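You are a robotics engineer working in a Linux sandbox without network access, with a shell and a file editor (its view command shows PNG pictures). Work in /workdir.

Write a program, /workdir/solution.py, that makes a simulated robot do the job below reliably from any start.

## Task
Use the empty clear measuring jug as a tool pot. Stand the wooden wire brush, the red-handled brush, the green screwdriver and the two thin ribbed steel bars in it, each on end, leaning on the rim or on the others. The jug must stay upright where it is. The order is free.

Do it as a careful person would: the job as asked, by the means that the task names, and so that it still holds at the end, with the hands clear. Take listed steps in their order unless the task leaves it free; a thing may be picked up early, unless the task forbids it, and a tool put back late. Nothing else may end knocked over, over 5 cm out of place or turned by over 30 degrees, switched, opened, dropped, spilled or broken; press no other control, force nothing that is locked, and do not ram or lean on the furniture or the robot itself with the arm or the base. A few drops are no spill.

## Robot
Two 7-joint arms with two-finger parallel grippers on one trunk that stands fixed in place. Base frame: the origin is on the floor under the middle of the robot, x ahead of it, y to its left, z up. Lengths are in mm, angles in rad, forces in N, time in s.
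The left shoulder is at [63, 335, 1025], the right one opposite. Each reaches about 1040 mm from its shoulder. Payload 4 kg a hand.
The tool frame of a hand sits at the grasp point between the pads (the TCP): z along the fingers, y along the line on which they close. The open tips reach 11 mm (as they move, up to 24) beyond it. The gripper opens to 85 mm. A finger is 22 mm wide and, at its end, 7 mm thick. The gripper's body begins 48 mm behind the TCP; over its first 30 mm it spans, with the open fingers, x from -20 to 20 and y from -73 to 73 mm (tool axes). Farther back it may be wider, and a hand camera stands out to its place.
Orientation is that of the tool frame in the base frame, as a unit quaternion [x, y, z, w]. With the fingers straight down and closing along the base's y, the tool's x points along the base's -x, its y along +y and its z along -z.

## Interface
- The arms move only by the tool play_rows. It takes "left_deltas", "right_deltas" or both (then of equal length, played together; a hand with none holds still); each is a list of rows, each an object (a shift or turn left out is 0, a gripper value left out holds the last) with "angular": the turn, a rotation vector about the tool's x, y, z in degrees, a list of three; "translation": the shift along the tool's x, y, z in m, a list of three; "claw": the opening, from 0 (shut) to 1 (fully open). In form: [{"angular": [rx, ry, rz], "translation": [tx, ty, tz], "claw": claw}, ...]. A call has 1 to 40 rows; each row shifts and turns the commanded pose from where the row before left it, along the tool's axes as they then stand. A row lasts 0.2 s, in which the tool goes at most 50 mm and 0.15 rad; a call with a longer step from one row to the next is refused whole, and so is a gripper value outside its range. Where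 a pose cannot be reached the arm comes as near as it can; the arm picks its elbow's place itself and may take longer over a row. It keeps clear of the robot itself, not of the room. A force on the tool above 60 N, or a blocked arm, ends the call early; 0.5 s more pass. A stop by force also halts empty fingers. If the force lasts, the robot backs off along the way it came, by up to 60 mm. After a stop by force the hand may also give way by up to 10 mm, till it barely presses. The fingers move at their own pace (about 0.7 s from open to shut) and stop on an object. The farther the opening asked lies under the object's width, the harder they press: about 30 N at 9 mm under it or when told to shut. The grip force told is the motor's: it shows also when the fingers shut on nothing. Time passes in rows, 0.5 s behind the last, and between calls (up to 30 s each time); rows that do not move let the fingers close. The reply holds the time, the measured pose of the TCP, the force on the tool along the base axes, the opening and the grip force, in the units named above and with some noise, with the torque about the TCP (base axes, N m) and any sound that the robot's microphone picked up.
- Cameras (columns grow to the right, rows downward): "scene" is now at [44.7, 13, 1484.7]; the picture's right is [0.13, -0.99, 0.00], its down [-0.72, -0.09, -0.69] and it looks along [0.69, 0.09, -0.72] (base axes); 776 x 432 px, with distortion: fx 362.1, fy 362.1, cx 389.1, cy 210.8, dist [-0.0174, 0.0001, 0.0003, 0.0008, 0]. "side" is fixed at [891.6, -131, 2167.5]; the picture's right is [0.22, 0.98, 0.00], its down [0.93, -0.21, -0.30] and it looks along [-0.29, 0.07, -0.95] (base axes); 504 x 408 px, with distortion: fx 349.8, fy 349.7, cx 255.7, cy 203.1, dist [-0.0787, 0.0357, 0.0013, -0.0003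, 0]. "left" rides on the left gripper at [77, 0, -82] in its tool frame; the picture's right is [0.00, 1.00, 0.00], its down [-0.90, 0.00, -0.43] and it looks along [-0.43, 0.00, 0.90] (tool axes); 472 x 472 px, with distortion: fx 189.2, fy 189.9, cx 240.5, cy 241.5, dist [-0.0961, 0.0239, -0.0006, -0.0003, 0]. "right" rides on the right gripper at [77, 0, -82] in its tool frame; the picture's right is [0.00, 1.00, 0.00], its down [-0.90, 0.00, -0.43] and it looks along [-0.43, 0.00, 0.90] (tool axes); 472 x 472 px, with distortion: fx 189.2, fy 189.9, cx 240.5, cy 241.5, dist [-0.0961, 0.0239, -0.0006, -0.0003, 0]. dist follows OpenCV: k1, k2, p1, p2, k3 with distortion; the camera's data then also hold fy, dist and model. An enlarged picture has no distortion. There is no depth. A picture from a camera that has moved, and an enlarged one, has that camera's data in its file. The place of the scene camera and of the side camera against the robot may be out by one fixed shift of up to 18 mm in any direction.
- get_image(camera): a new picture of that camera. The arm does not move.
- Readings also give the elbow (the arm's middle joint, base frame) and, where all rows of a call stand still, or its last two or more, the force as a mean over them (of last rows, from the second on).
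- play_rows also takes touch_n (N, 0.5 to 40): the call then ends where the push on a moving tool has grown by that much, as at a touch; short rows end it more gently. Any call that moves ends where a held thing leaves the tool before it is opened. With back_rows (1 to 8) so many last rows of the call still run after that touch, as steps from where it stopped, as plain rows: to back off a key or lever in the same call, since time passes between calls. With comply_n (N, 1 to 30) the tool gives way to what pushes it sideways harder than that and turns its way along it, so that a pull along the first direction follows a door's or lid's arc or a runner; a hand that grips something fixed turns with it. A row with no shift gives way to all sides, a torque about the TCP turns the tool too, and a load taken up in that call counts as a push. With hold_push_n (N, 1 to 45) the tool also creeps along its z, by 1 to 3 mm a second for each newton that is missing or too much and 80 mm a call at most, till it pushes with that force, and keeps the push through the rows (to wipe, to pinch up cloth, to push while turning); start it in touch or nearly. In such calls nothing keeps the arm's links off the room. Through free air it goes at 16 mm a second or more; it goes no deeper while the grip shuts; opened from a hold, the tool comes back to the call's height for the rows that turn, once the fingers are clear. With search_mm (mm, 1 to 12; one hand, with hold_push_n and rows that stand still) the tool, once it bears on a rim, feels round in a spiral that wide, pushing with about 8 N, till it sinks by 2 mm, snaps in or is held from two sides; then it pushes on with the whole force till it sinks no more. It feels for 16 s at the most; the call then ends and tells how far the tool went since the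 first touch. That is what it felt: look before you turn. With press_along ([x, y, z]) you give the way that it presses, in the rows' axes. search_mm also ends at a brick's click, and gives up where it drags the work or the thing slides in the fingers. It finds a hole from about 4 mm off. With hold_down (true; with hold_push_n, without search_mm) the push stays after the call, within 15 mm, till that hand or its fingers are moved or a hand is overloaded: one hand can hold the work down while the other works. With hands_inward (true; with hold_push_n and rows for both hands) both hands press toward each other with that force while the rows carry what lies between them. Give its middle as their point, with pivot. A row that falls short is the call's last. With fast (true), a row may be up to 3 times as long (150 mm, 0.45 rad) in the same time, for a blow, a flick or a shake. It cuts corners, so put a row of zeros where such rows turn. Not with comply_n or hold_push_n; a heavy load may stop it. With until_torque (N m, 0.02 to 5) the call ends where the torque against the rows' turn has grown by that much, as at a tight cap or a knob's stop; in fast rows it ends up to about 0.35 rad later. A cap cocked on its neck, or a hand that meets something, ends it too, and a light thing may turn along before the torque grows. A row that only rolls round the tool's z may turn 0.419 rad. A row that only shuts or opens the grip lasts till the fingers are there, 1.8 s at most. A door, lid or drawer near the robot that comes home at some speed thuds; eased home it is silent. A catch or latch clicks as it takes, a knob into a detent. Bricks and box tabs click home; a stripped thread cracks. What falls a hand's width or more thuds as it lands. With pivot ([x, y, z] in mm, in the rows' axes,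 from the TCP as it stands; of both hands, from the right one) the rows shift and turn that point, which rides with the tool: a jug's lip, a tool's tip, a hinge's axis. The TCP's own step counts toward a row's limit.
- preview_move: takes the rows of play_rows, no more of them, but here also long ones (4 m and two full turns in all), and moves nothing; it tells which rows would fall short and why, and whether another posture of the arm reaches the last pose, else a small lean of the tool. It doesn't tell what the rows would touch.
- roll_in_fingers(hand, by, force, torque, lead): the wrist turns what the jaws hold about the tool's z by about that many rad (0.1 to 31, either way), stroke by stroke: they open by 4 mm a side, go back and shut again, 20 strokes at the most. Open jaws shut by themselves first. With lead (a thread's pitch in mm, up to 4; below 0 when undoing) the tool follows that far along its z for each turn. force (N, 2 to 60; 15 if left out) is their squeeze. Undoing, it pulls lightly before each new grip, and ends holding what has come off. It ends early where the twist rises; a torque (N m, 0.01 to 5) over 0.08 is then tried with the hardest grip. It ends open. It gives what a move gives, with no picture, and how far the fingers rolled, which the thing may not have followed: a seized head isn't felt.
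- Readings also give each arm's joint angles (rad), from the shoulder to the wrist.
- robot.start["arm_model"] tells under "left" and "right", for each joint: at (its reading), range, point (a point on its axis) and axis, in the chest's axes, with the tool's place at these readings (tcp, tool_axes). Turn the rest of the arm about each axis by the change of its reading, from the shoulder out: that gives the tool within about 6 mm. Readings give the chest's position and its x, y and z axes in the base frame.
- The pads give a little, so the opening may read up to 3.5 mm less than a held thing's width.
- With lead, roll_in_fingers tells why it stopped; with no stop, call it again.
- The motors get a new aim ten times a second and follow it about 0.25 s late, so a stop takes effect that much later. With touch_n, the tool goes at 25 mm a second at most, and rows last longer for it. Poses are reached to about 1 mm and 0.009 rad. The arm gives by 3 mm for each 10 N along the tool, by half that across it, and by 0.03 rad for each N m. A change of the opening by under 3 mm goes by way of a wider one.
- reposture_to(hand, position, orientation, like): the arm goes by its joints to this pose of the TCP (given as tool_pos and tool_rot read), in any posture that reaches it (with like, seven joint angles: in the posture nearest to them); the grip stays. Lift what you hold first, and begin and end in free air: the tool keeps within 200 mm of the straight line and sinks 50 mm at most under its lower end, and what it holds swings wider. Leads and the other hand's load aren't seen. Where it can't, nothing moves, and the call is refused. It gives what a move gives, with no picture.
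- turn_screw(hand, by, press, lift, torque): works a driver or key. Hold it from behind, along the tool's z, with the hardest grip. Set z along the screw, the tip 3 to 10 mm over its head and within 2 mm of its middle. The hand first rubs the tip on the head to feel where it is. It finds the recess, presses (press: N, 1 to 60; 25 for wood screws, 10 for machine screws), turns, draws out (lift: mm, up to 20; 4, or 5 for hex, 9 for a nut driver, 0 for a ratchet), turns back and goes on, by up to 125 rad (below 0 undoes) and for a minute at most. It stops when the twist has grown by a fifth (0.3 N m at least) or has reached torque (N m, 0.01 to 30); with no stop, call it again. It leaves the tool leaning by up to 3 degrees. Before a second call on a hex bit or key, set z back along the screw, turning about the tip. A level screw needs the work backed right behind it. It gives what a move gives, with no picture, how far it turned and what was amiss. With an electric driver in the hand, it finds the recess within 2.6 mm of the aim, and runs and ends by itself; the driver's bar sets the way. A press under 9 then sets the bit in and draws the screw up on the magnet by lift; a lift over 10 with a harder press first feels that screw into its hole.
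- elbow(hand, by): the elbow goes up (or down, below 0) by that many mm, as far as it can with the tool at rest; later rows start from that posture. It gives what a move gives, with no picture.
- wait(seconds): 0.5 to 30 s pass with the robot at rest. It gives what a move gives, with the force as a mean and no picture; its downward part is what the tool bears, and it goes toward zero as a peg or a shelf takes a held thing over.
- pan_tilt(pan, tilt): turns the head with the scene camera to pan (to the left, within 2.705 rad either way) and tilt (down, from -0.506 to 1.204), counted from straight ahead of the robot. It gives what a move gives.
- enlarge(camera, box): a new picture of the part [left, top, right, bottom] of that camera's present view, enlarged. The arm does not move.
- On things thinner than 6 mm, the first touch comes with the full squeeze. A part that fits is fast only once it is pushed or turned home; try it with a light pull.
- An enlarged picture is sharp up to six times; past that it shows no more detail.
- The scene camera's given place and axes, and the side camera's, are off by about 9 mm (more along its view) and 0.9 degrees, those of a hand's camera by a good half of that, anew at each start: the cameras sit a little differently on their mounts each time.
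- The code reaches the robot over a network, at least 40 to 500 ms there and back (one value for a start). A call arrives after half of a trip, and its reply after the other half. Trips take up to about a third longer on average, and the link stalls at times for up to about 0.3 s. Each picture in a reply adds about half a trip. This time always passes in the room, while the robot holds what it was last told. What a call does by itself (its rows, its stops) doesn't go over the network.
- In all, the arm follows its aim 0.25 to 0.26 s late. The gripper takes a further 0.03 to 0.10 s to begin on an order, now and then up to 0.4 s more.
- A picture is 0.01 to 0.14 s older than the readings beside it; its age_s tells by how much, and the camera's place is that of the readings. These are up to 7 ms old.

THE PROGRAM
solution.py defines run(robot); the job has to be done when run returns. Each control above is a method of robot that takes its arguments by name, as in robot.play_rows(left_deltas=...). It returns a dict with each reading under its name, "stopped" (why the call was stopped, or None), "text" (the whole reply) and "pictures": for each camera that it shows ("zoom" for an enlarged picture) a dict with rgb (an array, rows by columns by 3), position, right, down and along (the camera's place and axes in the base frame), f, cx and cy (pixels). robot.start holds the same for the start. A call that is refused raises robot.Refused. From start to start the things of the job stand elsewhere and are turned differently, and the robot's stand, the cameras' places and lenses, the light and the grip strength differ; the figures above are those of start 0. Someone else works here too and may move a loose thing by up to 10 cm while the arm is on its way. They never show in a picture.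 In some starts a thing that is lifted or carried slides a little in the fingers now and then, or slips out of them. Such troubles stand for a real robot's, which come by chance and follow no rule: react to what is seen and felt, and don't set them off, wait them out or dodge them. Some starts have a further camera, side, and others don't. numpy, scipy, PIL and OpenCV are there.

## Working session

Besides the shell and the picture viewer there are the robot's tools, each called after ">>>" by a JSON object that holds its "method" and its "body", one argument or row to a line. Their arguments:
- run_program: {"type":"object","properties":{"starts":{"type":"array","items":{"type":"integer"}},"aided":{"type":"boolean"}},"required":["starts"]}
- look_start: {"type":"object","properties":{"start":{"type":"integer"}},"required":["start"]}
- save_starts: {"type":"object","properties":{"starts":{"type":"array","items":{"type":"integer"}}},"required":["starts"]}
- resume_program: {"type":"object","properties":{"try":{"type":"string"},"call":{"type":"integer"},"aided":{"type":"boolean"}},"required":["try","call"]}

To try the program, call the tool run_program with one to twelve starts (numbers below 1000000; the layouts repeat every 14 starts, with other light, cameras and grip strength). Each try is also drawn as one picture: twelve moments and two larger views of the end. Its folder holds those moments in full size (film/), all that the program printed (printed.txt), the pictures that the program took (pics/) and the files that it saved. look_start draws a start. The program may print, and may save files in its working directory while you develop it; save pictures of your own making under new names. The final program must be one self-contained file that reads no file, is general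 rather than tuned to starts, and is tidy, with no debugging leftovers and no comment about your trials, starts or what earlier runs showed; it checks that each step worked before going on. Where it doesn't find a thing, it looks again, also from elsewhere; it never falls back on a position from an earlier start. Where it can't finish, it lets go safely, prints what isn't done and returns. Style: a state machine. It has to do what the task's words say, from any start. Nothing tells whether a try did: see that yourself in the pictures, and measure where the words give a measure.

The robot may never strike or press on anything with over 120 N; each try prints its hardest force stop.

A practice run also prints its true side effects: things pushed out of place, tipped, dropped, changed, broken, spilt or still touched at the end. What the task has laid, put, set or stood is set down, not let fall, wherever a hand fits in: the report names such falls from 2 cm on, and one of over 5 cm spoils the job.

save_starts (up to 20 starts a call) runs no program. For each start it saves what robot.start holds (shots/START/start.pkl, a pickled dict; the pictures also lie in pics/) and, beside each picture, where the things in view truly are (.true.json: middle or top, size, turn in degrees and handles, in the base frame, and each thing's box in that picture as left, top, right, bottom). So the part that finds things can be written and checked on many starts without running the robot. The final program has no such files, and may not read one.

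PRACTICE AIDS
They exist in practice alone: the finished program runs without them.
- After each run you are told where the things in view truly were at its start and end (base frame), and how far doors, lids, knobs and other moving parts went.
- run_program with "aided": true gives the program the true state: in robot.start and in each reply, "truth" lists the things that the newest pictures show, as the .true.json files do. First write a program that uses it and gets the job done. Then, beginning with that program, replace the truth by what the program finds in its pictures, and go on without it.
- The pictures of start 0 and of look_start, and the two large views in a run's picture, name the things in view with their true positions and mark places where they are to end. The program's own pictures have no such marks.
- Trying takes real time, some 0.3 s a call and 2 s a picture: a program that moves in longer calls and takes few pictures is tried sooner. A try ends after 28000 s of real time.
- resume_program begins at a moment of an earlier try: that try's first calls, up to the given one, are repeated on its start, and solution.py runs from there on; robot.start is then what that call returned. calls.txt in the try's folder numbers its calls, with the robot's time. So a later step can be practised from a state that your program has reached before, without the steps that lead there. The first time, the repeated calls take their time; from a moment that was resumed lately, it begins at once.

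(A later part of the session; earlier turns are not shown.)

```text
truly, at the end (base frame, mm): wire brush middle [665.0, -380.0, 920.0], turned -2.0 degrees; measuring jug middle [663.0, 1.0, 972.0], turned 124.0 degrees; grease brush middle [584.0, 255.0, 908.0], turned 94.0 degrees; cross screwdriver middle [821.0, 279.0, 915.0], turned 137.0 degrees; ribbed cross bar middle [738.0, -168.0, 904.0], turned 168.0 degrees; ribbed cross bar middle [700.0, -120.0, 904.0], turned 0.0 degrees; steel test coupon middle [678.0, -500.0, 905.0], turned -80.0 degrees; vice jaw middle [558.0, 760.0, 970.0], slid to -0.0 (shut 0.0, open 80.0); steel test coupon middle [768.0, -500.0, 905.0], turned -97.0 degrees; rebar offcut middle [785.0, 560.0, 912.0], turned -93.0 degrees; vice screw bar middle [483.0, 760.0, 946.0], turned to -0.0 degrees (shut 0.0, open 200.0); weld check card middle [648.0, -720.0, 900.0], turned -86.0 degrees; rebar offcut middle [807.0, 560.0, 912.0], turned -91.0 degrees; ink pad middle [798.0, -625.0, 908.0], turned -90.0 degrees; offcut tin middle [818.0, 560.0, 925.0], turned -90.0 degrees; rebar offcut middle [829.0, 560.0, 912.0], turned -89.0 degrees
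truly, parts that move: left workbench drawer slides from 0 (shut) to 415 (open) mm: 0 at the start, 0 to 0 on the way, 0 at the end; vice jaw slides from 0 (shut) to 80 (open) mm: -0 at the start, -0 to -0 on the way, -0 at the end; vice screw bar turns from 0 (shut) to 200 (open) degrees: -0 at the start, -0 to -0 on the way, -0 at the end; parts scale tare button slides from 0 (shut) to 2 (open) mm: -0 at the start, -0 to -0 on the way, -0 at the end
, -0.02, 0.04] w=85.2 g=0.1 q=[0.599, 0.225, -0.014, 0.993, 0.056, 1.789, 1.538] stop=None {}
jump t=8.9 left p=[478.7, 100.3, 1216.1] F=[0.6, -0.6, 0.3] T=[0.01, 0.0, 0.02] w=85.2 g=0.0 q=[0.56, 0.211, -0.007, 1.115, 0.103, 1.543, 0.595] stop=None {}
jump t=12.7 left p=[530.1, 110.0, 1199.7] F=[-0.6, 0.5, 0.4] T=[0.01, -0.01, 0.0] w=85.2 g=0.1 q=[0.56, 0.194, 0.054, 1.241, 0.134, 1.292, -0.342] stop=None {}
  want q [-0.35  0.54  0.    0.89 -0.72  1.56  1.35] 0.0
jump t=17.3 left p=[598.3, 195.5, 1175.6] F=[0.2, 0.7, 0.1] T=[0.01, 0.0, -0.01] w=85.2 g=0.0 q=[0.087, 0.367, -0.009, 1.065, -0.271, 1.421, 0.485] stop=None {}
jump t=20.8 left p=[659.9, 329.7, 1200.3] F=[-0.4, 0.9, 0.2] T=[0.0, -0.04, 0.05] w=85.2 g=0.1 q=[-0.37, 0.543, -0.047, 0.888, -0.693, 1.55, 1.337] stop=None {}
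  want q [-0.33  0.25  0.    1.15  0.01  1.36 -0.02] 0.0
jump t=24.9 left p=[615.8, 409.1, 1183.1] F=[0.3, 0.5, 0.2] T=[0.05, -0.03, -0.02] w=85.2 g=0.0 q=[-0.349, 0.389, -0.026, 1.028, -0.339, 1.447, 0.656] stop=None {}
jump t=27.9 left p=[560.1, 499.9, 1199.6] F=[0.1, -0.5, -0.2] T=[-0.01, -0.01, -0.01] w=85.2 g=0.1 q=[-0.305, 0.25, 0.03, 1.147, -0.002, 1.367, -0.016] stop=None {}
  want q [ 0.52  0.2   0.    1.23  0.15  1.3  -0.36] 0.0
jump t=32.9 right p=[401.8, -151.9, 1219.2] F=[0.2, -0.2, 0.9] T=[0.03, 0.01, 0.03] w=85.0 g=0.1 q=[0.457, 0.096, -0.061, 1.211, 0.049, 1.698, 1.634] stop=None {}
jump t=36.9 right p=[467.7, -131.6, 1207.1] F=[-0.1, 0.4, -0.2] T=[-0.02, 0.03, -0.01] w=85.0 g=0.0 q=[0.518, 0.148, 0.003, 1.222, 0.096, 1.503, 0.642] stop=None {}
jump t=40.8 right p=[529.8, -109.7, 1200.1] F=[0.4, -0.1, 1.2] T=[-0.01, 0.01, 0.0] w=85.0 g=0.0 q=[0.545, 0.197, 0.033, 1.236, 0.136, 1.297, -0.346] stop=None {}
  want q [-0.35  0.54  0.    0.89 -0.72  1.56  1.35] 0.0
jump t=45.5 right p=[597.6, -195.3, 1176.9] F=[0.5, -0.4, 0.8] T=[0.01, 0.03, 0.01] w=85.0 g=0.0 q=[0.079, 0.368, -0.014, 1.063, -0.279, 1.426, 0.494] stop=None {}
jump t=48.9 right p=[659.9, -330.4, 1199.9] F=[0.8, 0.9, -0.2] T=[0.01, 0.01, 0.0] w=85.0 g=0.0 q=[-0.361, 0.539, -0.023, 0.892, -0.709, 1.553, 1.342] stop=None {}
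  want q [-0.32  0.25  0.    1.15  0.01  1.36 -0.02] 0.0
jump t=53.1 right p=[615.7, -410.2, 1182.9] F=[-0.4, -0.1, -0.8] T=[0.02, 0.0, 0.02] w=85.0 g=0.0 q=[-0.344, 0.394, -0.012, 1.021, -0.351, 1.457, 0.66] stop=None {}
jump t=56.1 right p=[559.6, -500.2, 1200.0] F=[-0.4, 0.6, 0.6] T=[-0.04, -0.02, -0.01] w=85.0 g=0.2 q=[-0.297, 0.246, 0.045, 1.152, -0.012, 1.363, -0.007] stop=None {}

start 6: the program ran to its end; ended at 52 s after 31 calls; force stops 0; side effects: none; picture: runs/008_start6/film.png
truly, at the start (base frame, mm): wire brush middle [652.0, -175.0, 920.0], turned 176.0 degrees; measuring jug middle [729.0, 6.0, 972.0], turned -4.0 degrees; grease brush middle [717.0, 319.0, 908.0], turned -18.0 degrees; cross screwdriver middle [553.0, 224.0, 915.0], turned 80.0 degrees; ribbed cross bar middle [625.0, -370.0, 904.0], turned 153.0 degrees; ribbed cross bar middle [650.0, -120.0, 904.0], turned 0.0 degrees
truly, at the end (base frame, mm): wire brush middle [652.0, -175.0, 920.0], turned 176.0 degrees; measuring jug middle [729.0, 6.0, 972.0], turned -4.0 degrees; grease brush middle [717.0, 319.0, 908.0], turned -18.0 degrees; cross screwdriver middle [553.0, 224.0, 915.0], turned 80.0 degrees; ribbed cross bar middle [625.0, -370.0, 904.0], turned 153.0 degrees; ribbed cross bar middle [650.0, -120.0, 904.0], turned 0.0 degrees; steel test coupon middle [628.0, -500.0, 905.0], turned -80.0 degrees; steel test coupon middle [718.0, -500.0, 905.0], turned -97.0 degrees; rebar offcut middle [735.0, 560.0, 912.0], turned -93.0 degrees; vice jaw middle [508.0, 760.0, 970.0], slid to -0.0 (shut 0.0, open 80.0); rebar offcut middle [757.0, 560.0, 912.0], turned -91.0 degrees; offcut tin middle [768.0, 560.0, 925.0], turned -90.0 degrees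; ink pad middle [748.0, -625.0, 908.0], turned -90.0 degrees; rebar offcut middle [779.0, 560.0, 912.0], turned -89.0 degrees; weld check card middle [598.0, -720.0, 900.0], turned -86.0 degrees; rebar offcut middle [801.0, 560.0, 912.0], turned -87.0 degrees
truly, parts that move: left workbench drawer slides from 0 (shut) to 415 (open) mm: 0 at the start, 0 to 0 on the way, 0 at the end; vice jaw slides from 0 (shut) to 80 (open) mm: -0 at the start, -0 to -0 on the way, -0 at the end; vice screw bar turns from 0 (shut) to 200 (open) degrees: -0 at the start, -0 to -0 on the way, -0 at the end; parts scale tare button slides from 0 (shut) to 2 (open) mm: -0 at the start, -0 to -0 on the way, -0 at the end
=[0.03, -0.02, 0.0] w=85.2 g=0.0 q=[0.49, 0.141, -0.08, 1.162, 0.059, 1.7, 1.58] stop=None {}
jump t=8.4 left p=[471.6, 118.6, 1206.4] F=[-0.5, -0.1, 0.3] T=[0.02, 0.02, -0.02] w=85.2 g=0.2 q=[0.489, 0.173, -0.059, 1.194, 0.108, 1.504, 0.611] stop=None {}
jump t=12.1 left p=[530.1, 109.8, 1199.6] F=[-0.6, -0.2, 0.3] T=[0.01, 0.0, 0.02] w=85.2 g=0.0 q=[0.559, 0.194, 0.051, 1.243, 0.134, 1.288, -0.346] stop=None {}
  want q [-0.35  0.54  0.    0.89 -0.72  1.56  1.35] 0.0
jump t=15.9 left p=[598.3, 194.7, 1175.5] F=[0.4, 0.1, -0.1] T=[-0.02, -0.03, -0.01] w=85.2 g=0.0 q=[0.091, 0.368, 0.002, 1.065, -0.283, 1.422, 0.496] stop=None {}
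jump t=19.2 left p=[660.2, 330.4, 1199.8] F=[0.6, 0.1, 0.3] T=[0.01, 0.03, -0.01] w=85.2 g=0.1 q=[-0.374, 0.543, -0.051, 0.888, -0.691, 1.548, 1.339] stop=None {}
  want q [-0.32  0.25  0.    1.15  0.01  1.36 -0.02] 0.0
jump t=22.6 left p=[616.1, 410.3, 1183.0] F=[0.5, 0.0, 0.0] T=[-0.01, -0.02, -0.03] w=85.2 g=0.1 q=[-0.332, 0.393, 0.01, 1.023, -0.361, 1.456, 0.672] stop=None {}
jump t=25.4 left p=[559.7, 500.3, 1200.0] F=[0.1, -0.6, -0.6] T=[0.02, 0.01, 0.0] w=85.2 g=0.1 q=[-0.314, 0.244, 0.016, 1.155, 0.003, 1.358, -0.017] stop=None {}
  want q [ 0.52  0.2   0.    1.23  0.15  1.3  -0.36] 0.0
jump t=29.6 right p=[401.3, -153.4, 1219.3] F=[0.4, 0.0, 0.1] T=[0.02, 0.03, -0.02] w=85.2 g=0.0 q=[0.536, 0.093, 0.026, 1.215, 0.045, 1.698, 1.634] stop=None {}
jump t=33.4 right p=[467.4, -131.2, 1207.6] F=[0.3, -0.5, -0.6] T=[0.0, -0.01, 0.01] w=85.2 g=0.1 q=[0.513, 0.148, -0.009, 1.22, 0.103, 1.503, 0.637] stop=None {}
jump t=37.1 right p=[530.1, -109.8, 1199.7] F=[-0.4, 0.0, -0.9] T=[0.01, 0.03, -0.02] w=85.2 g=0.0 q=[0.531, 0.202, 0.016, 1.229, 0.143, 1.306, -0.347] stop=None {}
  want q [-0.35  0.54  0.    0.89 -0.72  1.56  1.35] 0.0
jump t=41.0 right p=[598.4, -196.2, 1175.6] F=[0.9, -0.1, 0.9] T=[0.02, 0.0, 0.01] w=85.2 g=0.1 q=[0.07, 0.372, -0.031, 1.058, -0.267, 1.428, 0.485] stop=None {}
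jump t=44.3 right p=[659.9, -329.4, 1199.6] F=[-0.6, -0.1, 0.2] T=[-0.01, 0.0, 0.01] w=85.2 g=0.1 q=[-0.37, 0.541, -0.045, 0.892, -0.695, 1.548, 1.335] stop=None {}
  want q [-0.32  0.25  0.    1.15  0.01  1.36 -0.02] 0.0
jump t=47.6 right p=[615.6, -409.4, 1182.9] F=[-0.6, -0.4, 0.8] T=[-0.01, 0.02, 0.0] w=85.2 g=0.1 q=[-0.339, 0.389, -0.007, 1.03, -0.349, 1.449, 0.663] stop=None {}
jump t=50.4 right p=[559.9, -500.4, 1199.9] F=[-0.1, 0.0, -0.2] T=[0.0, 0.02, 0.01] w=85.2 g=0.1 q=[-0.286, 0.244, 0.061, 1.155, -0.017, 1.36, -0.005] stop=None {}

start 7: the program ran to its end; ended at 53 s after 31 calls; force stops 0; side effects: none; picture: runs/008_start7/film.png
truly, at the start (base frame, mm): wire brush middle [722.0, -362.0, 920.0], turned 166.0 degrees; measuring jug middle [694.0, 84.0, 972.0], turned 95.0 degrees; grease brush middle [651.0, 369.0, 908.0], turned 77.0 degrees; cross screwdriver middle [869.0, 280.0, 915.0], turned 52.0 degrees; ribbed cross bar middle [672.0, -232.0, 904.0], turned 10.0 degrees; ribbed cross bar middle [641.0, -107.0, 904.0], turned 14.0 degrees
truly, at the end (base frame, mm): wire brush middle [722.0, -362.0, 920.0], turned 166.0 degrees; measuring jug middle [694.0, 84.0, 972.0], turned 95.0 degrees; grease brush middle [651.0, 369.0, 908.0], turned 77.0 degrees; cross screwdriver middle [869.0, 280.0, 915.0], turned 52.0 degrees; ribbed cross bar middle [672.0, -232.0, 904.0], turned 10.0 degrees; ribbed cross bar middle [641.0, -107.0, 904.0], turned 14.0 degrees; vice jaw middle [558.0, 710.0, 970.0], slid to -0.0 (shut 0.0, open 80.0); steel test coupon middle [678.0, -550.0, 905.0], turned -80.0 degrees; vice screw bar middle [483.0, 710.0, 946.0], turned to -0.0 degrees (shut 0.0, open 200.0); steel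 test coupon middle [768.0, -550.0, 905.0], turned -97.0 degrees; rebar offcut middle [785.0, 510.0, 912.0], turned -93.0 degrees; rebar offcut middle [807.0, 510.0, 912.0], turned -91.0 degrees; offcut tin middle [818.0, 510.0, 925.0], turned -90.0 degrees; rebar offcut middle [829.0, 510.0, 912.0], turned -89.0 degrees; ink pad middle [798.0, -675.0, 908.0], turned -90.0 degrees; rebar offcut middle [851.0, 510.0, 912.0], turned -87.0 degrees
truly, parts that move: left workbench drawer slides from 0 (shut) to 415 (open) mm: 0 at the start, 0 to 0 on the way, 0 at the end; vice jaw slides from 0 (shut) to 80 (open) mm: -0 at the start, -0 to -0 on the way, -0 at the end; vice screw bar turns from 0 (shut) to 200 (open) degrees: -0 at the start, -0 to -0 on the way, -0 at the end
T=[-0.01, 0.0, -0.02] w=85.1 g=0.1 q=[0.536, 0.185, -0.068, 1.112, 0.058, 1.709, 1.546] stop=None {}
jump t=8.5 left p=[474.9, 105.8, 1206.2] F=[0.0, 0.4, -0.1] T=[0.02, 0.02, -0.01] w=85.1 g=0.0 q=[0.539, 0.192, -0.021, 1.171, 0.099, 1.506, 0.599] stop=None {}
jump t=12.1 left p=[529.8, 109.6, 1200.4] F=[1.2, 0.9, -0.2] T=[0.0, 0.0, -0.01] w=85.1 g=0.2 q=[0.55, 0.199, 0.038, 1.23, 0.138, 1.302, -0.351] stop=None {}
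  want q [-0.35  0.54  0.    0.89 -0.72  1.56  1.35] 0.0
jump t=16.1 left p=[598.3, 195.1, 1176.7] F=[-0.4, 0.2, -0.1] T=[-0.02, -0.02, -0.02] w=85.1 g=0.1 q=[0.084, 0.37, -0.009, 1.059, -0.281, 1.428, 0.487] stop=None {}
jump t=19.5 left p=[660.0, 329.9, 1199.8] F=[-0.7, 0.4, 0.8] T=[-0.02, 0.03, 0.02] w=85.1 g=0.0 q=[-0.37, 0.546, -0.045, 0.883, -0.696, 1.557, 1.333] stop=None {}
  want q [-0.32  0.25  0.    1.15  0.01  1.36 -0.02] 0.0
jump t=23.0 left p=[615.9, 409.1, 1183.1] F=[0.0, -1.1, -0.2] T=[0.01, -0.01, 0.0] w=85.1 g=0.0 q=[-0.332, 0.394, 0.002, 1.016, -0.351, 1.463, 0.658] stop=None {}
jump t=25.9 left p=[559.9, 500.0, 1200.6] F=[0.2, 0.2, -0.6] T=[0.0, -0.04, 0.0] w=85.1 g=0.0 q=[-0.323, 0.244, 0.007, 1.152, 0.002, 1.36, -0.017] stop=None {}
  want q [ 0.52  0.2   0.    1.23  0.15  1.3  -0.36] 0.0
jump t=30.2 right p=[410.0, -133.2, 1239.0] F=[-0.5, -0.2, -0.8] T=[0.0, 0.0, 0.01] w=85.0 g=0.1 q=[0.545, 0.148, 0.003, 1.084, 0.044, 1.772, 1.607] stop=None {}
jump t=33.9 right p=[471.8, -120.5, 1216.8] F=[0.0, 0.3, -0.1] T=[-0.01, 0.0, -0.01] w=85.0 g=0.2 q=[0.548, 0.175, 0.021, 1.157, 0.093, 1.538, 0.634] stop=None {}
jump t=37.6 right p=[529.7, -109.8, 1199.9] F=[0.4, 0.0, 0.2] T=[0.0, -0.03, 0.0] w=85.0 g=0.1 q=[0.562, 0.195, 0.054, 1.239, 0.133, 1.293, -0.346] stop=None {}
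  want q [-0.35  0.54  0.    0.89 -0.72  1.56  1.35] 0.0
jump t=41.6 right p=[598.7, -194.8, 1175.5] F=[0.7, 0.1, -0.3] T=[-0.04, 0.03, 0.01] w=85.0 g=0.1 q=[0.087, 0.372, -0.005, 1.059, -0.278, 1.428, 0.494] stop=None {}
jump t=45.0 right p=[660.2, -329.8, 1200.3] F=[0.0, -0.6, 0.1] T=[0.01, 0.03, 0.0] w=85.0 g=0.1 q=[-0.37, 0.545, -0.049, 0.881, -0.691, 1.555, 1.332] stop=None {}
  want q [-0.33  0.25  0.    1.15  0.01  1.36 -0.02] 0.0
jump t=48.5 right p=[615.9, -409.4, 1183.7] F=[-0.6, 0.0, 0.0] T=[-0.01, 0.0, -0.01] w=85.0 g=0.0 q=[-0.339, 0.393, -0.003, 1.021, -0.354, 1.457, 0.665] stop=None {}
jump t=51.4 right p=[559.9, -499.6, 1200.1] F=[0.9, 0.8, -0.1] T=[0.0, -0.02, 0.03] w=85.0 g=0.0 q=[-0.309, 0.246, 0.024, 1.15, -0.002, 1.361, -0.014] stop=None {}

start 8: the program ran to its end; ended at 49 s after 30 calls; force stops 0; side effects: none; picture: runs/008_start8/film.png
truly, at the start (base frame, mm): wire brush middle [750.0, -414.0, 920.0], turned 171.0 degrees; measuring jug middle [744.0, -7.0, 972.0], turned 81.0 degrees; grease brush middle [842.0, 309.0, 908.0], turned 169.0 degrees; cross screwdriver middle [703.0, 151.0, 915.0], turned -13.0 degrees; ribbed cross bar middle [832.0, -258.0, 904.0], turned 170.0 degrees; ribbed cross bar middle [656.0, -147.0, 904.0], turned -172.0 degrees
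truly, at the end (base frame, mm): wire brush middle [750.0, -414.0, 920.0], turned 171.0 degrees; measuring jug middle [744.0, -7.0, 972.0], turned 81.0 degrees; grease brush middle [842.0, 309.0, 908.0], turned 169.0 degrees; cross screwdriver middle [703.0, 151.0, 915.0], turned -13.0 degrees; ribbed cross bar middle [832.0, -258.0, 904.0], turned 170.0 degrees; ribbed cross bar middle [656.0, -147.0, 904.0], turned -172.0 degrees; vice jaw middle [558.0, 710.0, 970.0], slid to -0.0 (shut 0.0, open 80.0); steel test coupon middle [678.0, -550.0, 905.0], turned -80.0 degrees; vice screw bar middle [483.0, 710.0, 946.0], turned to -0.0 degrees (shut 0.0, open 200.0); steel test coupon middle [768.0, -550.0, 905.0], turned -97.0 degrees; rebar offcut middle [785.0, 510.0, 912.0], turned -93.0 degrees; rebar offcut middle [807.0, 510.0, 912.0], turned -91.0 degrees; offcut tin middle [818.0, 510.0, 925.0], turned -90.0 degrees; rebar offcut middle [829.0, 510.0, 912.0], turned -89.0 degrees; ink pad middle [798.0, -675.0, 908.0], turned -90.0 degrees; rebar offcut middle [851.0, 510.0, 912.0], turned -87.0 degrees
truly, parts that move: left workbench drawer slides from 0 (shut) to 415 (open) mm: 0 at the start, 0 to 0 on the way, 0 at the end; vice jaw slides from 0 (shut) to 80 (open) mm: -0 at the start, -0 to -0 on the way, -0 at the end; vice screw bar turns from 0 (shut) to 200 (open) degrees: -0 at the start, -0 to -0 on the way, -0 at the end
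  want q [ 0.52  0.2   0.    1.23  0.15  1.3  -0.36] 0.0
jump t=5.0 left p=[412.4, 125.4, 1218.2] F=[-0.3, 0.3, 0.4] T=[0.0, -0.01, -0.01] w=85.2 g=0.1 q=[0.522, 0.147, -0.047, 1.155, 0.056, 1.7, 1.583] stop=None {}
jump t=8.6 left p=[472.2, 116.6, 1206.1] F=[0.2, 0.4, 0.1] T=[-0.05, 0.02, -0.01] w=85.2 g=0.0 q=[0.52, 0.171, -0.028, 1.197, 0.108, 1.497, 0.613] stop=None {}
jump t=12.3 left p=[529.9, 110.3, 1199.5] F=[-0.1, -0.5, 0.2] T=[-0.02, 0.0, 0.01] w=85.2 g=0.0 q=[0.534, 0.199, 0.017, 1.234, 0.145, 1.3, -0.349] stop=None {}
  want q [-0.35  0.54  0.    0.89 -0.72  1.56  1.35] 0.0
jump t=16.2 left p=[598.2, 195.5, 1175.3] F=[-0.9, 0.5, -0.2] T=[0.0, -0.01, 0.03] w=85.2 g=0.1 q=[0.07, 0.37, -0.03, 1.063, -0.272, 1.424, 0.492] stop=None {}
jump t=19.5 left p=[660.2, 330.2, 1199.5] F=[0.4, -0.2, 0.3] T=[0.0, 0.02, 0.01] w=85.2 g=0.0 q=[-0.379, 0.541, -0.063, 0.894, -0.686, 1.541, 1.333] stop=None {}
  want q [-0.32  0.25  0.    1.15  0.01  1.36 -0.02] 0.0
jump t=23.0 left p=[616.9, 408.9, 1183.0] F=[-0.2, 0.8, 0.4] T=[-0.01, -0.01, -0.01] w=85.2 g=0.2 q=[-0.344, 0.396, -0.017, 1.019, -0.346, 1.456, 0.654] stop=None {}
jump t=25.8 left p=[559.4, 500.4, 1200.8] F=[-1.8, -0.7, -0.2] T=[0.02, 0.04, 0.0] w=85.2 g=0.0 q=[-0.314, 0.244, 0.024, 1.152, -0.005, 1.361, -0.012] stop=None {}
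  want q [ 0.52  0.2   0.    1.23  0.15  1.3  -0.36] 0.0
jump t=30.1 right p=[487.4, -421.5, 1211.1] F=[0.1, 0.1, -1.6] T=[0.0, -0.03, 0.02] w=84.9 g=0.0 q=[-0.106, 0.161, 0.065, 1.176, 0.066, 1.599, -1.325] stop=None {}
jump t=33.7 right p=[529.8, -109.4, 1200.0] F=[0.0, -0.6, 0.8] T=[0.05, 0.04, -0.01] w=84.9 g=0.1 q=[0.508, 0.199, -0.023, 1.232, 0.161, 1.3, -0.365] stop=None {}
  want q [-0.35  0.54  0.    0.89 -0.72  1.56  1.35] 0.0
jump t=37.6 right p=[597.5, -195.9, 1175.6] F=[1.1, -0.3, 1.0] T=[-0.01, 0.01, 0.0] w=84.9 g=0.0 q=[0.073, 0.37, -0.024, 1.063, -0.272, 1.426, 0.487] stop=None {}
jump t=40.9 right p=[660.0, -330.2, 1199.6] F=[0.7, -0.2, -0.3] T=[-0.02, 0.0, -0.03] w=84.9 g=0.0 q=[-0.368, 0.545, -0.042, 0.885, -0.696, 1.555, 1.335] stop=None {}
  want q [-0.33  0.25  0.    1.15  0.01  1.36 -0.02] 0.0
jump t=44.4 right p=[616.0, -409.3, 1182.6] F=[-0.7, 0.6, -0.5] T=[0.01, -0.03, -0.02] w=84.9 g=0.0 q=[-0.354, 0.393, -0.028, 1.026, -0.346, 1.45, 0.658] stop=None {}
jump t=47.2 right p=[559.5, -500.7, 1199.9] F=[-0.3, 0.1, -0.3] T=[0.04, -0.03, 0.08] w=84.9 g=0.1 q=[-0.298, 0.246, 0.04, 1.152, -0.005, 1.363, -0.014] stop=None {}

start 9: the program ran to its end; ended at 48 s after 30 calls; force stops 0; side effects: none; picture: runs/008_start9/film.png
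truly, at the start (base frame, mm): wire brush middle [807.0, -369.0, 920.0], turned 30.0 degrees; measuring jug middle [785.0, 50.0, 972.0], turned 0.0 degrees; grease brush middle [703.0, 457.0, 908.0], turned 48.0 degrees; cross screwdriver middle [725.0, 196.0, 915.0], turned -26.0 degrees; ribbed cross bar middle [651.0, -184.0, 904.0], turned 86.0 degrees; ribbed cross bar middle [816.0, -140.0, 904.0], turned -149.0 degrees
truly, at the end (base frame, mm): wire brush middle [807.0, -369.0, 920.0], turned 30.0 degrees; measuring jug middle [785.0, 50.0, 972.0], turned 0.0 degrees; grease brush middle [703.0, 457.0, 908.0], turned 48.0 degrees; cross screwdriver middle [725.0, 196.0, 915.0], turned -26.0 degrees; ribbed cross bar middle [651.0, -184.0, 904.0], turned 86.0 degrees; ribbed cross bar middle [816.0, -140.0, 904.0], turned -149.0 degrees; steel test coupon middle [728.0, -500.0, 905.0], turned -80.0 degrees; vice jaw middle [608.0, 760.0, 970.0], slid to -0.0 (shut 0.0, open 80.0); vice screw bar middle [533.0, 760.0, 946.0], turned to -0.0 degrees (shut 0.0, open 200.0); steel test coupon middle [818.0, -500.0, 905.0], turned -97.0 degrees; weld check card middle [698.0, -720.0, 900.0], turned -86.0 degrees; rebar offcut middle [835.0, 560.0, 912.0], turned -93.0 degrees; ink pad middle [848.0, -625.0, 908.0], turned -90.0 degrees; rebar offcut middle [857.0, 560.0, 912.0], turned -91.0 degrees; offcut tin middle [868.0, 560.0, 925.0], turned -90.0 degrees; rebar offcut middle [879.0, 560.0, 912.0], turned -89.0 degrees
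truly, parts that move: left workbench drawer slides from 0 (shut) to 415 (open) mm: 0 at the start, 0 to 0 on the way, 0 at the end; vice jaw slides from 0 (shut) to 80 (open) mm: -0 at the start, -0 to -0 on the way, -0 at the end; vice screw bar turns from 0 (shut) to 200 (open) degrees: -0 at the start, -0 to -0 on the way, -0 at the end; parts scale tare button slides from 0 (shut) to 2 (open) mm: -0 at the start, -0 to -0 on the way, -0 at the end
  want q [ 0.52  0.2   0.    1.23  0.15  1.3  -0.36] 0.0
jump t=5.0 left p=[401.4, 153.2, 1219.2] F=[0.0, -0.6, 0.0] T=[0.0, 0.02, -0.01] w=85.3 g=0.0 q=[0.578, 0.086, 0.073, 1.225, 0.044, 1.689, 1.644] stop=None {}
jump t=8.7 left p=[467.0, 131.9, 1207.3] F=[-0.2, 0.6, 0.3] T=[-0.01, 0.03, 0.0] w=85.3 g=0.0 q=[0.557, 0.14, 0.045, 1.234, 0.093, 1.491, 0.646] stop=None {}
jump t=12.4 left p=[530.0, 109.9, 1200.4] F=[-1.1, -0.5, -0.6] T=[-0.04, 0.02, 0.0] w=85.3 g=0.0 q=[0.524, 0.194, 0.005, 1.239, 0.148, 1.292, -0.353] stop=None {}
  want q [-0.35  0.54  0.    0.89 -0.72  1.56  1.35] 0.0
jump t=16.2 left p=[598.5, 196.1, 1176.0] F=[0.1, 0.2, -0.5] T=[-0.01, -0.01, -0.01] w=85.3 g=0.1 q=[0.063, 0.368, -0.04, 1.066, -0.267, 1.417, 0.483] stop=None {}
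jump t=19.5 left p=[660.2, 330.3, 1199.5] F=[-0.4, 0.7, 0.1] T=[-0.01, 0.02, -0.03] w=85.3 g=0.0 q=[-0.363, 0.541, -0.03, 0.89, -0.702, 1.552, 1.342] stop=None {}
  want q [-0.33  0.25  0.    1.15  0.01  1.36 -0.02] 0.0
jump t=22.8 left p=[615.5, 410.4, 1183.3] F=[0.5, -0.3, 0.3] T=[-0.02, -0.02, 0.02] w=85.3 g=0.1 q=[-0.351, 0.393, -0.017, 1.025, -0.351, 1.454, 0.663] stop=None {}
jump t=25.6 left p=[559.4, 500.4, 1200.0] F=[0.5, -0.4, -0.4] T=[-0.01, 0.01, 0.02] w=85.3 g=0.1 q=[-0.3, 0.244, 0.04, 1.154, -0.009, 1.36, -0.012] stop=None {}
  want q [ 0.52  0.2   0.    1.24  0.15  1.3  -0.36] 0.0
jump t=29.7 right p=[491.0, -404.2, 1209.9] F=[-0.6, 0.5, -0.4] T=[0.01, 0.02, 0.0] w=85.2 g=0.1 q=[0.105, 0.162, 0.271, 1.182, 0.045, 1.6, -1.335] stop=None {}
jump t=33.3 right p=[529.6, -109.6, 1200.1] F=[-0.2, 0.0, -0.3] T=[-0.05, 0.0, -0.02] w=85.2 g=0.1 q=[0.476, 0.199, -0.063, 1.236, 0.171, 1.299, -0.37] stop=None {}
  want q [-0.35  0.54  0.    0.89 -0.72  1.56  1.35] 0.0
jump t=37.0 right p=[596.6, -196.8, 1175.9] F=[-0.4, 0.3, -0.3] T=[0.02, -0.02, -0.03] w=85.2 g=0.1 q=[0.047, 0.37, -0.059, 1.061, -0.262, 1.428, 0.476] stop=None {}
jump t=40.3 right p=[660.1, -330.5, 1199.8] F=[-0.1, 0.6, -0.6] T=[-0.03, -0.01, 0.03] w=85.2 g=0.2 q=[-0.379, 0.545, -0.059, 0.888, -0.689, 1.548, 1.335] stop=None {}
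  want q [-0.33  0.25  0.    1.15  0.01  1.36 -0.02] 0.0
jump t=43.6 right p=[616.6, -409.3, 1182.9] F=[-0.5, -0.7, 0.5] T=[-0.02, 0.01, 0.0] w=85.2 g=0.1 q=[-0.332, 0.394, 0.003, 1.018, -0.354, 1.459, 0.667] stop=None {}
jump t=46.4 right p=[560.1, -500.6, 1200.1] F=[0.2, 0.0, -0.9] T=[0.0, 0.01, 0.02] w=85.2 g=0.0 q=[-0.321, 0.25, 0.007, 1.145, 0.005, 1.367, -0.017] stop=None {}

start 10: the program ran to its end; ended at 51 s after 31 calls; force stops 0; side effects: none; picture: runs/008_start10/film.png
truly, at the start (base frame, mm): wire brush middle [759.0, -321.0, 920.0], turned 176.0 degrees; measuring jug middle [621.0, -118.0, 972.0], turned -14.0 degrees; grease brush middle [840.0, 321.0, 908.0], turned 9.0 degrees; cross screwdriver middle [626.0, 169.0, 915.0], turned 5.0 degrees; ribbed cross bar middle [749.0, -418.0, 904.0], turned 8.0 degrees; ribbed cross bar middle [727.0, -264.0, 904.0], turned -179.0 degrees
truly, at the end (base frame, mm): wire brush middle [759.0, -321.0, 920.0], turned 176.0 degrees; measuring jug middle [621.0, -118.0, 972.0], turned -14.0 degrees; grease brush middle [840.0, 321.0, 908.0], turned 9.0 degrees; cross screwdriver middle [626.0, 169.0, 915.0], turned 5.0 degrees; ribbed cross bar middle [749.0, -418.0, 904.0], turned 8.0 degrees; ribbed cross bar middle [727.0, -264.0, 904.0], turned -179.0 degrees; steel test coupon middle [678.0, -500.0, 905.0], turned -80.0 degrees; vice jaw middle [558.0, 760.0, 970.0], slid to -0.0 (shut 0.0, open 80.0); steel test coupon middle [768.0, -500.0, 905.0], turned -97.0 degrees; rebar offcut middle [785.0, 560.0, 912.0], turned -93.0 degrees; vice screw bar middle [483.0, 760.0, 946.0], turned to -0.0 degrees (shut 0.0, open 200.0); weld check card middle [648.0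, -720.0, 900.0], turned -86.0 degrees; rebar offcut middle [807.0, 560.0, 912.0], turned -91.0 degrees; ink pad middle [798.0, -625.0, 908.0], turned -90.0 degrees; offcut tin middle [818.0, 560.0, 925.0], turned -90.0 degrees; rebar offcut middle [829.0, 560.0, 912.0], turned -89.0 degrees
truly, parts that move: left workbench drawer slides from 0 (shut) to 415 (open) mm: 0 at the start, 0 to 0 on the way, 0 at the end; vice jaw slides from 0 (shut) to 80 (open) mm: -0 at the start, -0 to -0 on the way, -0 at the end; vice screw bar turns from 0 (shut) to 200 (open) degrees: -0 at the start, -0 to -0 on the way, -0 at the end; parts scale tare button slides from 0 (shut) to 2 (open) mm: -0 at the start, -0 to -0 on the way, -0 at the end
=[-0.02, -0.08, 0.01] w=85.2 g=0.2 q=[0.574, 0.208, -0.04, 1.08, 0.056, 1.719, 1.536] stop=None {}
jump t=8.4 left p=[477.2, 101.4, 1205.8] F=[-0.2, 0.4, -0.5] T=[0.02, 0.01, -0.02] w=85.2 g=0.1 q=[0.574, 0.202, 0.016, 1.157, 0.096, 1.51, 0.595] stop=None {}
jump t=12.0 left p=[530.0, 109.7, 1199.9] F=[-0.4, 0.9, -0.7] T=[-0.04, -0.01, -0.03] w=85.2 g=0.0 q=[0.525, 0.199, 0.003, 1.234, 0.15, 1.3, -0.358] stop=None {}
  want q [-0.35  0.54  0.    0.89 -0.72  1.56  1.35] 0.0
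jump t=15.8 left p=[598.0, 195.1, 1175.3] F=[-1.1, 0.3, -0.2] T=[0.01, 0.03, 0.01] w=85.2 g=0.0 q=[0.065, 0.374, -0.042, 1.056, -0.262, 1.429, 0.473] stop=None {}
jump t=19.2 left p=[659.7, 330.1, 1199.8] F=[-1.0, 0.6, -0.3] T=[-0.04, 0.02, 0.0] w=85.2 g=0.0 q=[-0.372, 0.541, -0.049, 0.888, -0.689, 1.55, 1.33] stop=None {}
  want q [-0.33  0.25  0.    1.15  0.01  1.36 -0.02] 0.0
jump t=22.5 left p=[616.0, 409.5, 1183.6] F=[0.1, 0.7, 0.4] T=[0.0, 0.0, -0.02] w=85.2 g=0.2 q=[-0.346, 0.394, -0.021, 1.018, -0.34, 1.457, 0.654] stop=None {}
jump t=25.3 left p=[560.2, 499.4, 1200.7] F=[0.0, 0.6, 0.2] T=[-0.01, 0.01, -0.01] w=85.2 g=0.1 q=[-0.278, 0.246, 0.065, 1.148, -0.009, 1.365, -0.014] stop=None {}
  want q [ 0.52  0.2   0.    1.23  0.15  1.3  -0.36] 0.0
jump t=29.3 right p=[364.3, -165.9, 1244.1] F=[-0.5, 0.2, -0.7] T=[-0.01, -0.04, -0.02] w=85.3 g=0.0 q=[1.36, -0.063, 0.703, 1.292, 0.169, 1.71, 1.524] stop=None {}
jump t=32.9 right p=[441.0, -126.1, 1230.3] F=[0.1, 0.5, 0.2] T=[-0.02, -0.01, 0.01] w=85.3 g=0.1 q=[0.998, 0.07, 0.421, 1.264, 0.15, 1.504, 0.588] stop=None {}
jump t=36.5 right p=[530.5, -110.1, 1200.0] F=[0.8, 0.6, -0.4] T=[0.01, -0.02, -0.01] w=85.3 g=0.0 q=[0.525, 0.201, 0.005, 1.23, 0.15, 1.304, -0.351] stop=None {}
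  want q [-0.35  0.54  0.    0.89 -0.72  1.56  1.35] 0.0
jump t=40.3 right p=[597.9, -196.0, 1175.8] F=[0.2, 0.0, -0.2] T=[0.02, -0.01, 0.04] w=85.3 g=0.0 q=[0.065, 0.372, -0.04, 1.058, -0.262, 1.428, 0.482] stop=None {}
jump t=43.6 right p=[660.2, -329.9, 1200.4] F=[0.3, -0.4, 0.2] T=[0.02, -0.01, 0.02] w=85.3 g=0.0 q=[-0.367, 0.546, -0.035, 0.88, -0.703, 1.56, 1.337] stop=None {}
  want q [-0.32  0.25  0.    1.15  0.01  1.36 -0.02] 0.0
jump t=47.0 right p=[616.2, -409.4, 1184.0] F=[0.1, 0.3, 0.4] T=[-0.01, 0.01, 0.0] w=85.3 g=0.0 q=[-0.344, 0.393, -0.014, 1.019, -0.349, 1.457, 0.663] stop=None {}
jump t=49.9 right p=[559.7, -500.3, 1200.2] F=[-0.4, 0.3, -0.2] T=[-0.02, 0.0, 0.04] w=85.3 g=0.0 q=[-0.305, 0.246, 0.03, 1.15, -0.003, 1.363, -0.012] stop=None {}

start 11: the program ran to its end; ended at 52 s after 31 calls; force stops 0; side effects: none; picture: runs/008_start11/film.png
truly, at the start (base frame, mm): wire brush middle [736.0, -381.0, 920.0], turned 169.0 degrees; measuring jug middle [680.0, 149.0, 972.0], turned 146.0 degrees; grease brush middle [706.0, 553.0, 908.0], turned -101.0 degrees; cross screwdriver middle [837.0, 354.0, 915.0], turned 156.0 degrees; ribbed cross bar middle [728.0, -235.0, 904.0], turned 14.0 degrees; ribbed cross bar middle [729.0, 14.0, 904.0], turned -4.0 degrees
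truly, at the end (base frame, mm): wire brush middle [736.0, -381.0, 920.0], turned 169.0 degrees; measuring jug middle [680.0, 149.0, 972.0], turned 146.0 degrees; grease brush middle [706.0, 553.0, 908.0], turned -101.0 degrees; cross screwdriver middle [837.0, 354.0, 915.0], turned 156.0 degrees; ribbed cross bar middle [728.0, -235.0, 904.0], turned 14.0 degrees; ribbed cross bar middle [729.0, 14.0, 904.0], turned -4.0 degrees; steel test coupon middle [678.0, -500.0, 905.0], turned -80.0 degrees; vice jaw middle [558.0, 760.0, 970.0], slid to -0.0 (shut 0.0, open 80.0); steel test coupon middle [768.0, -500.0, 905.0], turned -97.0 degrees; rebar offcut middle [785.0, 560.0, 912.0], turned -93.0 degrees; vice screw bar middle [483.0, 760.0, 946.0], turned to -0.0 degrees (shut 0.0, open 200.0); weld check card middle [648.0, -720.0, 900.0], turned -86.0 degrees; rebar offcut middle [807.0, 560.0, 912.0], turned -91.0 degrees; ink pad middle [798.0, -625.0, 908.0], turned -90.0 degrees; offcut tin middle [818.0, 560.0, 925.0], turned -90.0 degrees; rebar offcut middle [829.0, 560.0, 912.0], turned -89.0 degrees
truly, parts that move: left workbench drawer slides from 0 (shut) to 415 (open) mm: 0 at the start, 0 to 0 on the way, 0 at the end; vice jaw slides from 0 (shut) to 80 (open) mm: -0 at the start, -0 to -0 on the way, -0 at the end; vice screw bar turns from 0 (shut) to 200 (open) degrees: -0 at the start, -0 to -0 on the way, -0 at the end; parts scale tare button slides from 0 (shut) to 2 (open) mm: -0 at the start, -0 to -0 on the way, -0 at the end
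0, 0.01] w=85.2 g=0.0 q=[0.538, 0.098, 0.026, 1.21, 0.042, 1.696, 1.634] stop=None {}
jump t=8.7 left p=[467.7, 130.0, 1207.1] F=[-0.3, -0.1, -0.1] T=[0.03, 0.02, -0.01] w=85.2 g=0.2 q=[0.522, 0.145, 0.002, 1.227, 0.099, 1.494, 0.635] stop=None {}
jump t=12.5 left p=[530.1, 110.3, 1199.6] F=[0.4, -1.1, 0.3] T=[-0.02, 0.0, 0.01] w=85.2 g=0.1 q=[0.539, 0.197, 0.026, 1.236, 0.14, 1.297, -0.347] stop=None {}
  want q [-0.35  0.54  0.    0.89 -0.72  1.56  1.35] 0.0
jump t=16.3 left p=[597.8, 195.1, 1175.8] F=[-0.9, -0.1, 0.1] T=[0.02, 0.0, -0.02] w=85.2 g=0.1 q=[0.079, 0.37, -0.019, 1.061, -0.272, 1.426, 0.485] stop=None {}
jump t=19.6 left p=[660.3, 329.8, 1200.3] F=[-0.7, 0.3, 0.1] T=[0.0, -0.01, -0.01] w=85.2 g=0.1 q=[-0.367, 0.539, -0.037, 0.894, -0.7, 1.546, 1.337] stop=None {}
  want q [-0.32  0.25  0.    1.15  0.01  1.36 -0.02] 0.0
jump t=23.0 left p=[615.5, 409.7, 1183.9] F=[-0.3, 0.1, 0.0] T=[-0.02, 0.03, 0.0] w=85.2 g=0.0 q=[-0.333, 0.389, 0.003, 1.025, -0.354, 1.456, 0.663] stop=None {}
jump t=25.8 left p=[559.9, 499.5, 1200.5] F=[0.2, 0.6, 0.6] T=[-0.01, -0.02, -0.01] w=85.2 g=0.1 q=[-0.302, 0.243, 0.033, 1.155, -0.005, 1.356, -0.01] stop=None {}
  want q [ 0.52  0.2   0.    1.24  0.15  1.3  -0.36] 0.0
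jump t=29.9 right p=[420.5, -96.7, 1218.0] F=[1.2, -0.4, -0.4] T=[-0.04, -0.01, -0.01] w=85.3 g=0.1 q=[0.599, 0.202, -0.014, 1.087, 0.056, 1.714, 1.545] stop=None {}
jump t=33.4 right p=[476.9, -101.0, 1205.8] F=[-0.5, -0.7, 0.3] T=[0.02, 0.04, -0.01] w=85.3 g=0.1 q=[0.541, 0.201, -0.03, 1.162, 0.106, 1.504, 0.585] stop=None {}
jump t=37.0 right p=[530.0, -109.9, 1199.7] F=[0.4, -0.2, 0.0] T=[-0.03, 0.01, -0.01] w=85.3 g=0.0 q=[0.538, 0.195, 0.021, 1.241, 0.147, 1.292, -0.356] stop=None {}
  want q [-0.35  0.54  0.    0.89 -0.72  1.56  1.35] 0.0
jump t=40.8 right p=[598.1, -195.8, 1175.9] F=[-0.8, -0.3, -0.7] T=[-0.01, -0.04, -0.02] w=85.3 g=0.0 q=[0.07, 0.37, -0.026, 1.061, -0.274, 1.428, 0.487] stop=None {}
jump t=44.1 right p=[659.7, -330.1, 1199.5] F=[-0.4, -0.5, 0.3] T=[-0.02, 0.02, 0.02] w=85.3 g=0.1 q=[-0.363, 0.541, -0.028, 0.89, -0.705, 1.555, 1.34] stop=None {}
  want q [-0.33  0.25  0.    1.15  0.01  1.36 -0.02] 0.0
jump t=47.5 right p=[615.8, -410.0, 1182.6] F=[-0.9, -0.4, 1.1] T=[0.01, 0.01, 0.02] w=85.3 g=0.0 q=[-0.351, 0.393, -0.021, 1.025, -0.349, 1.454, 0.658] stop=None {}
jump t=50.3 right p=[559.5, -499.7, 1200.0] F=[0.2, 0.0, 0.5] T=[0.01, -0.01, -0.01] w=85.3 g=0.1 q=[-0.278, 0.244, 0.065, 1.155, -0.009, 1.36, -0.01] stop=None {}
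```

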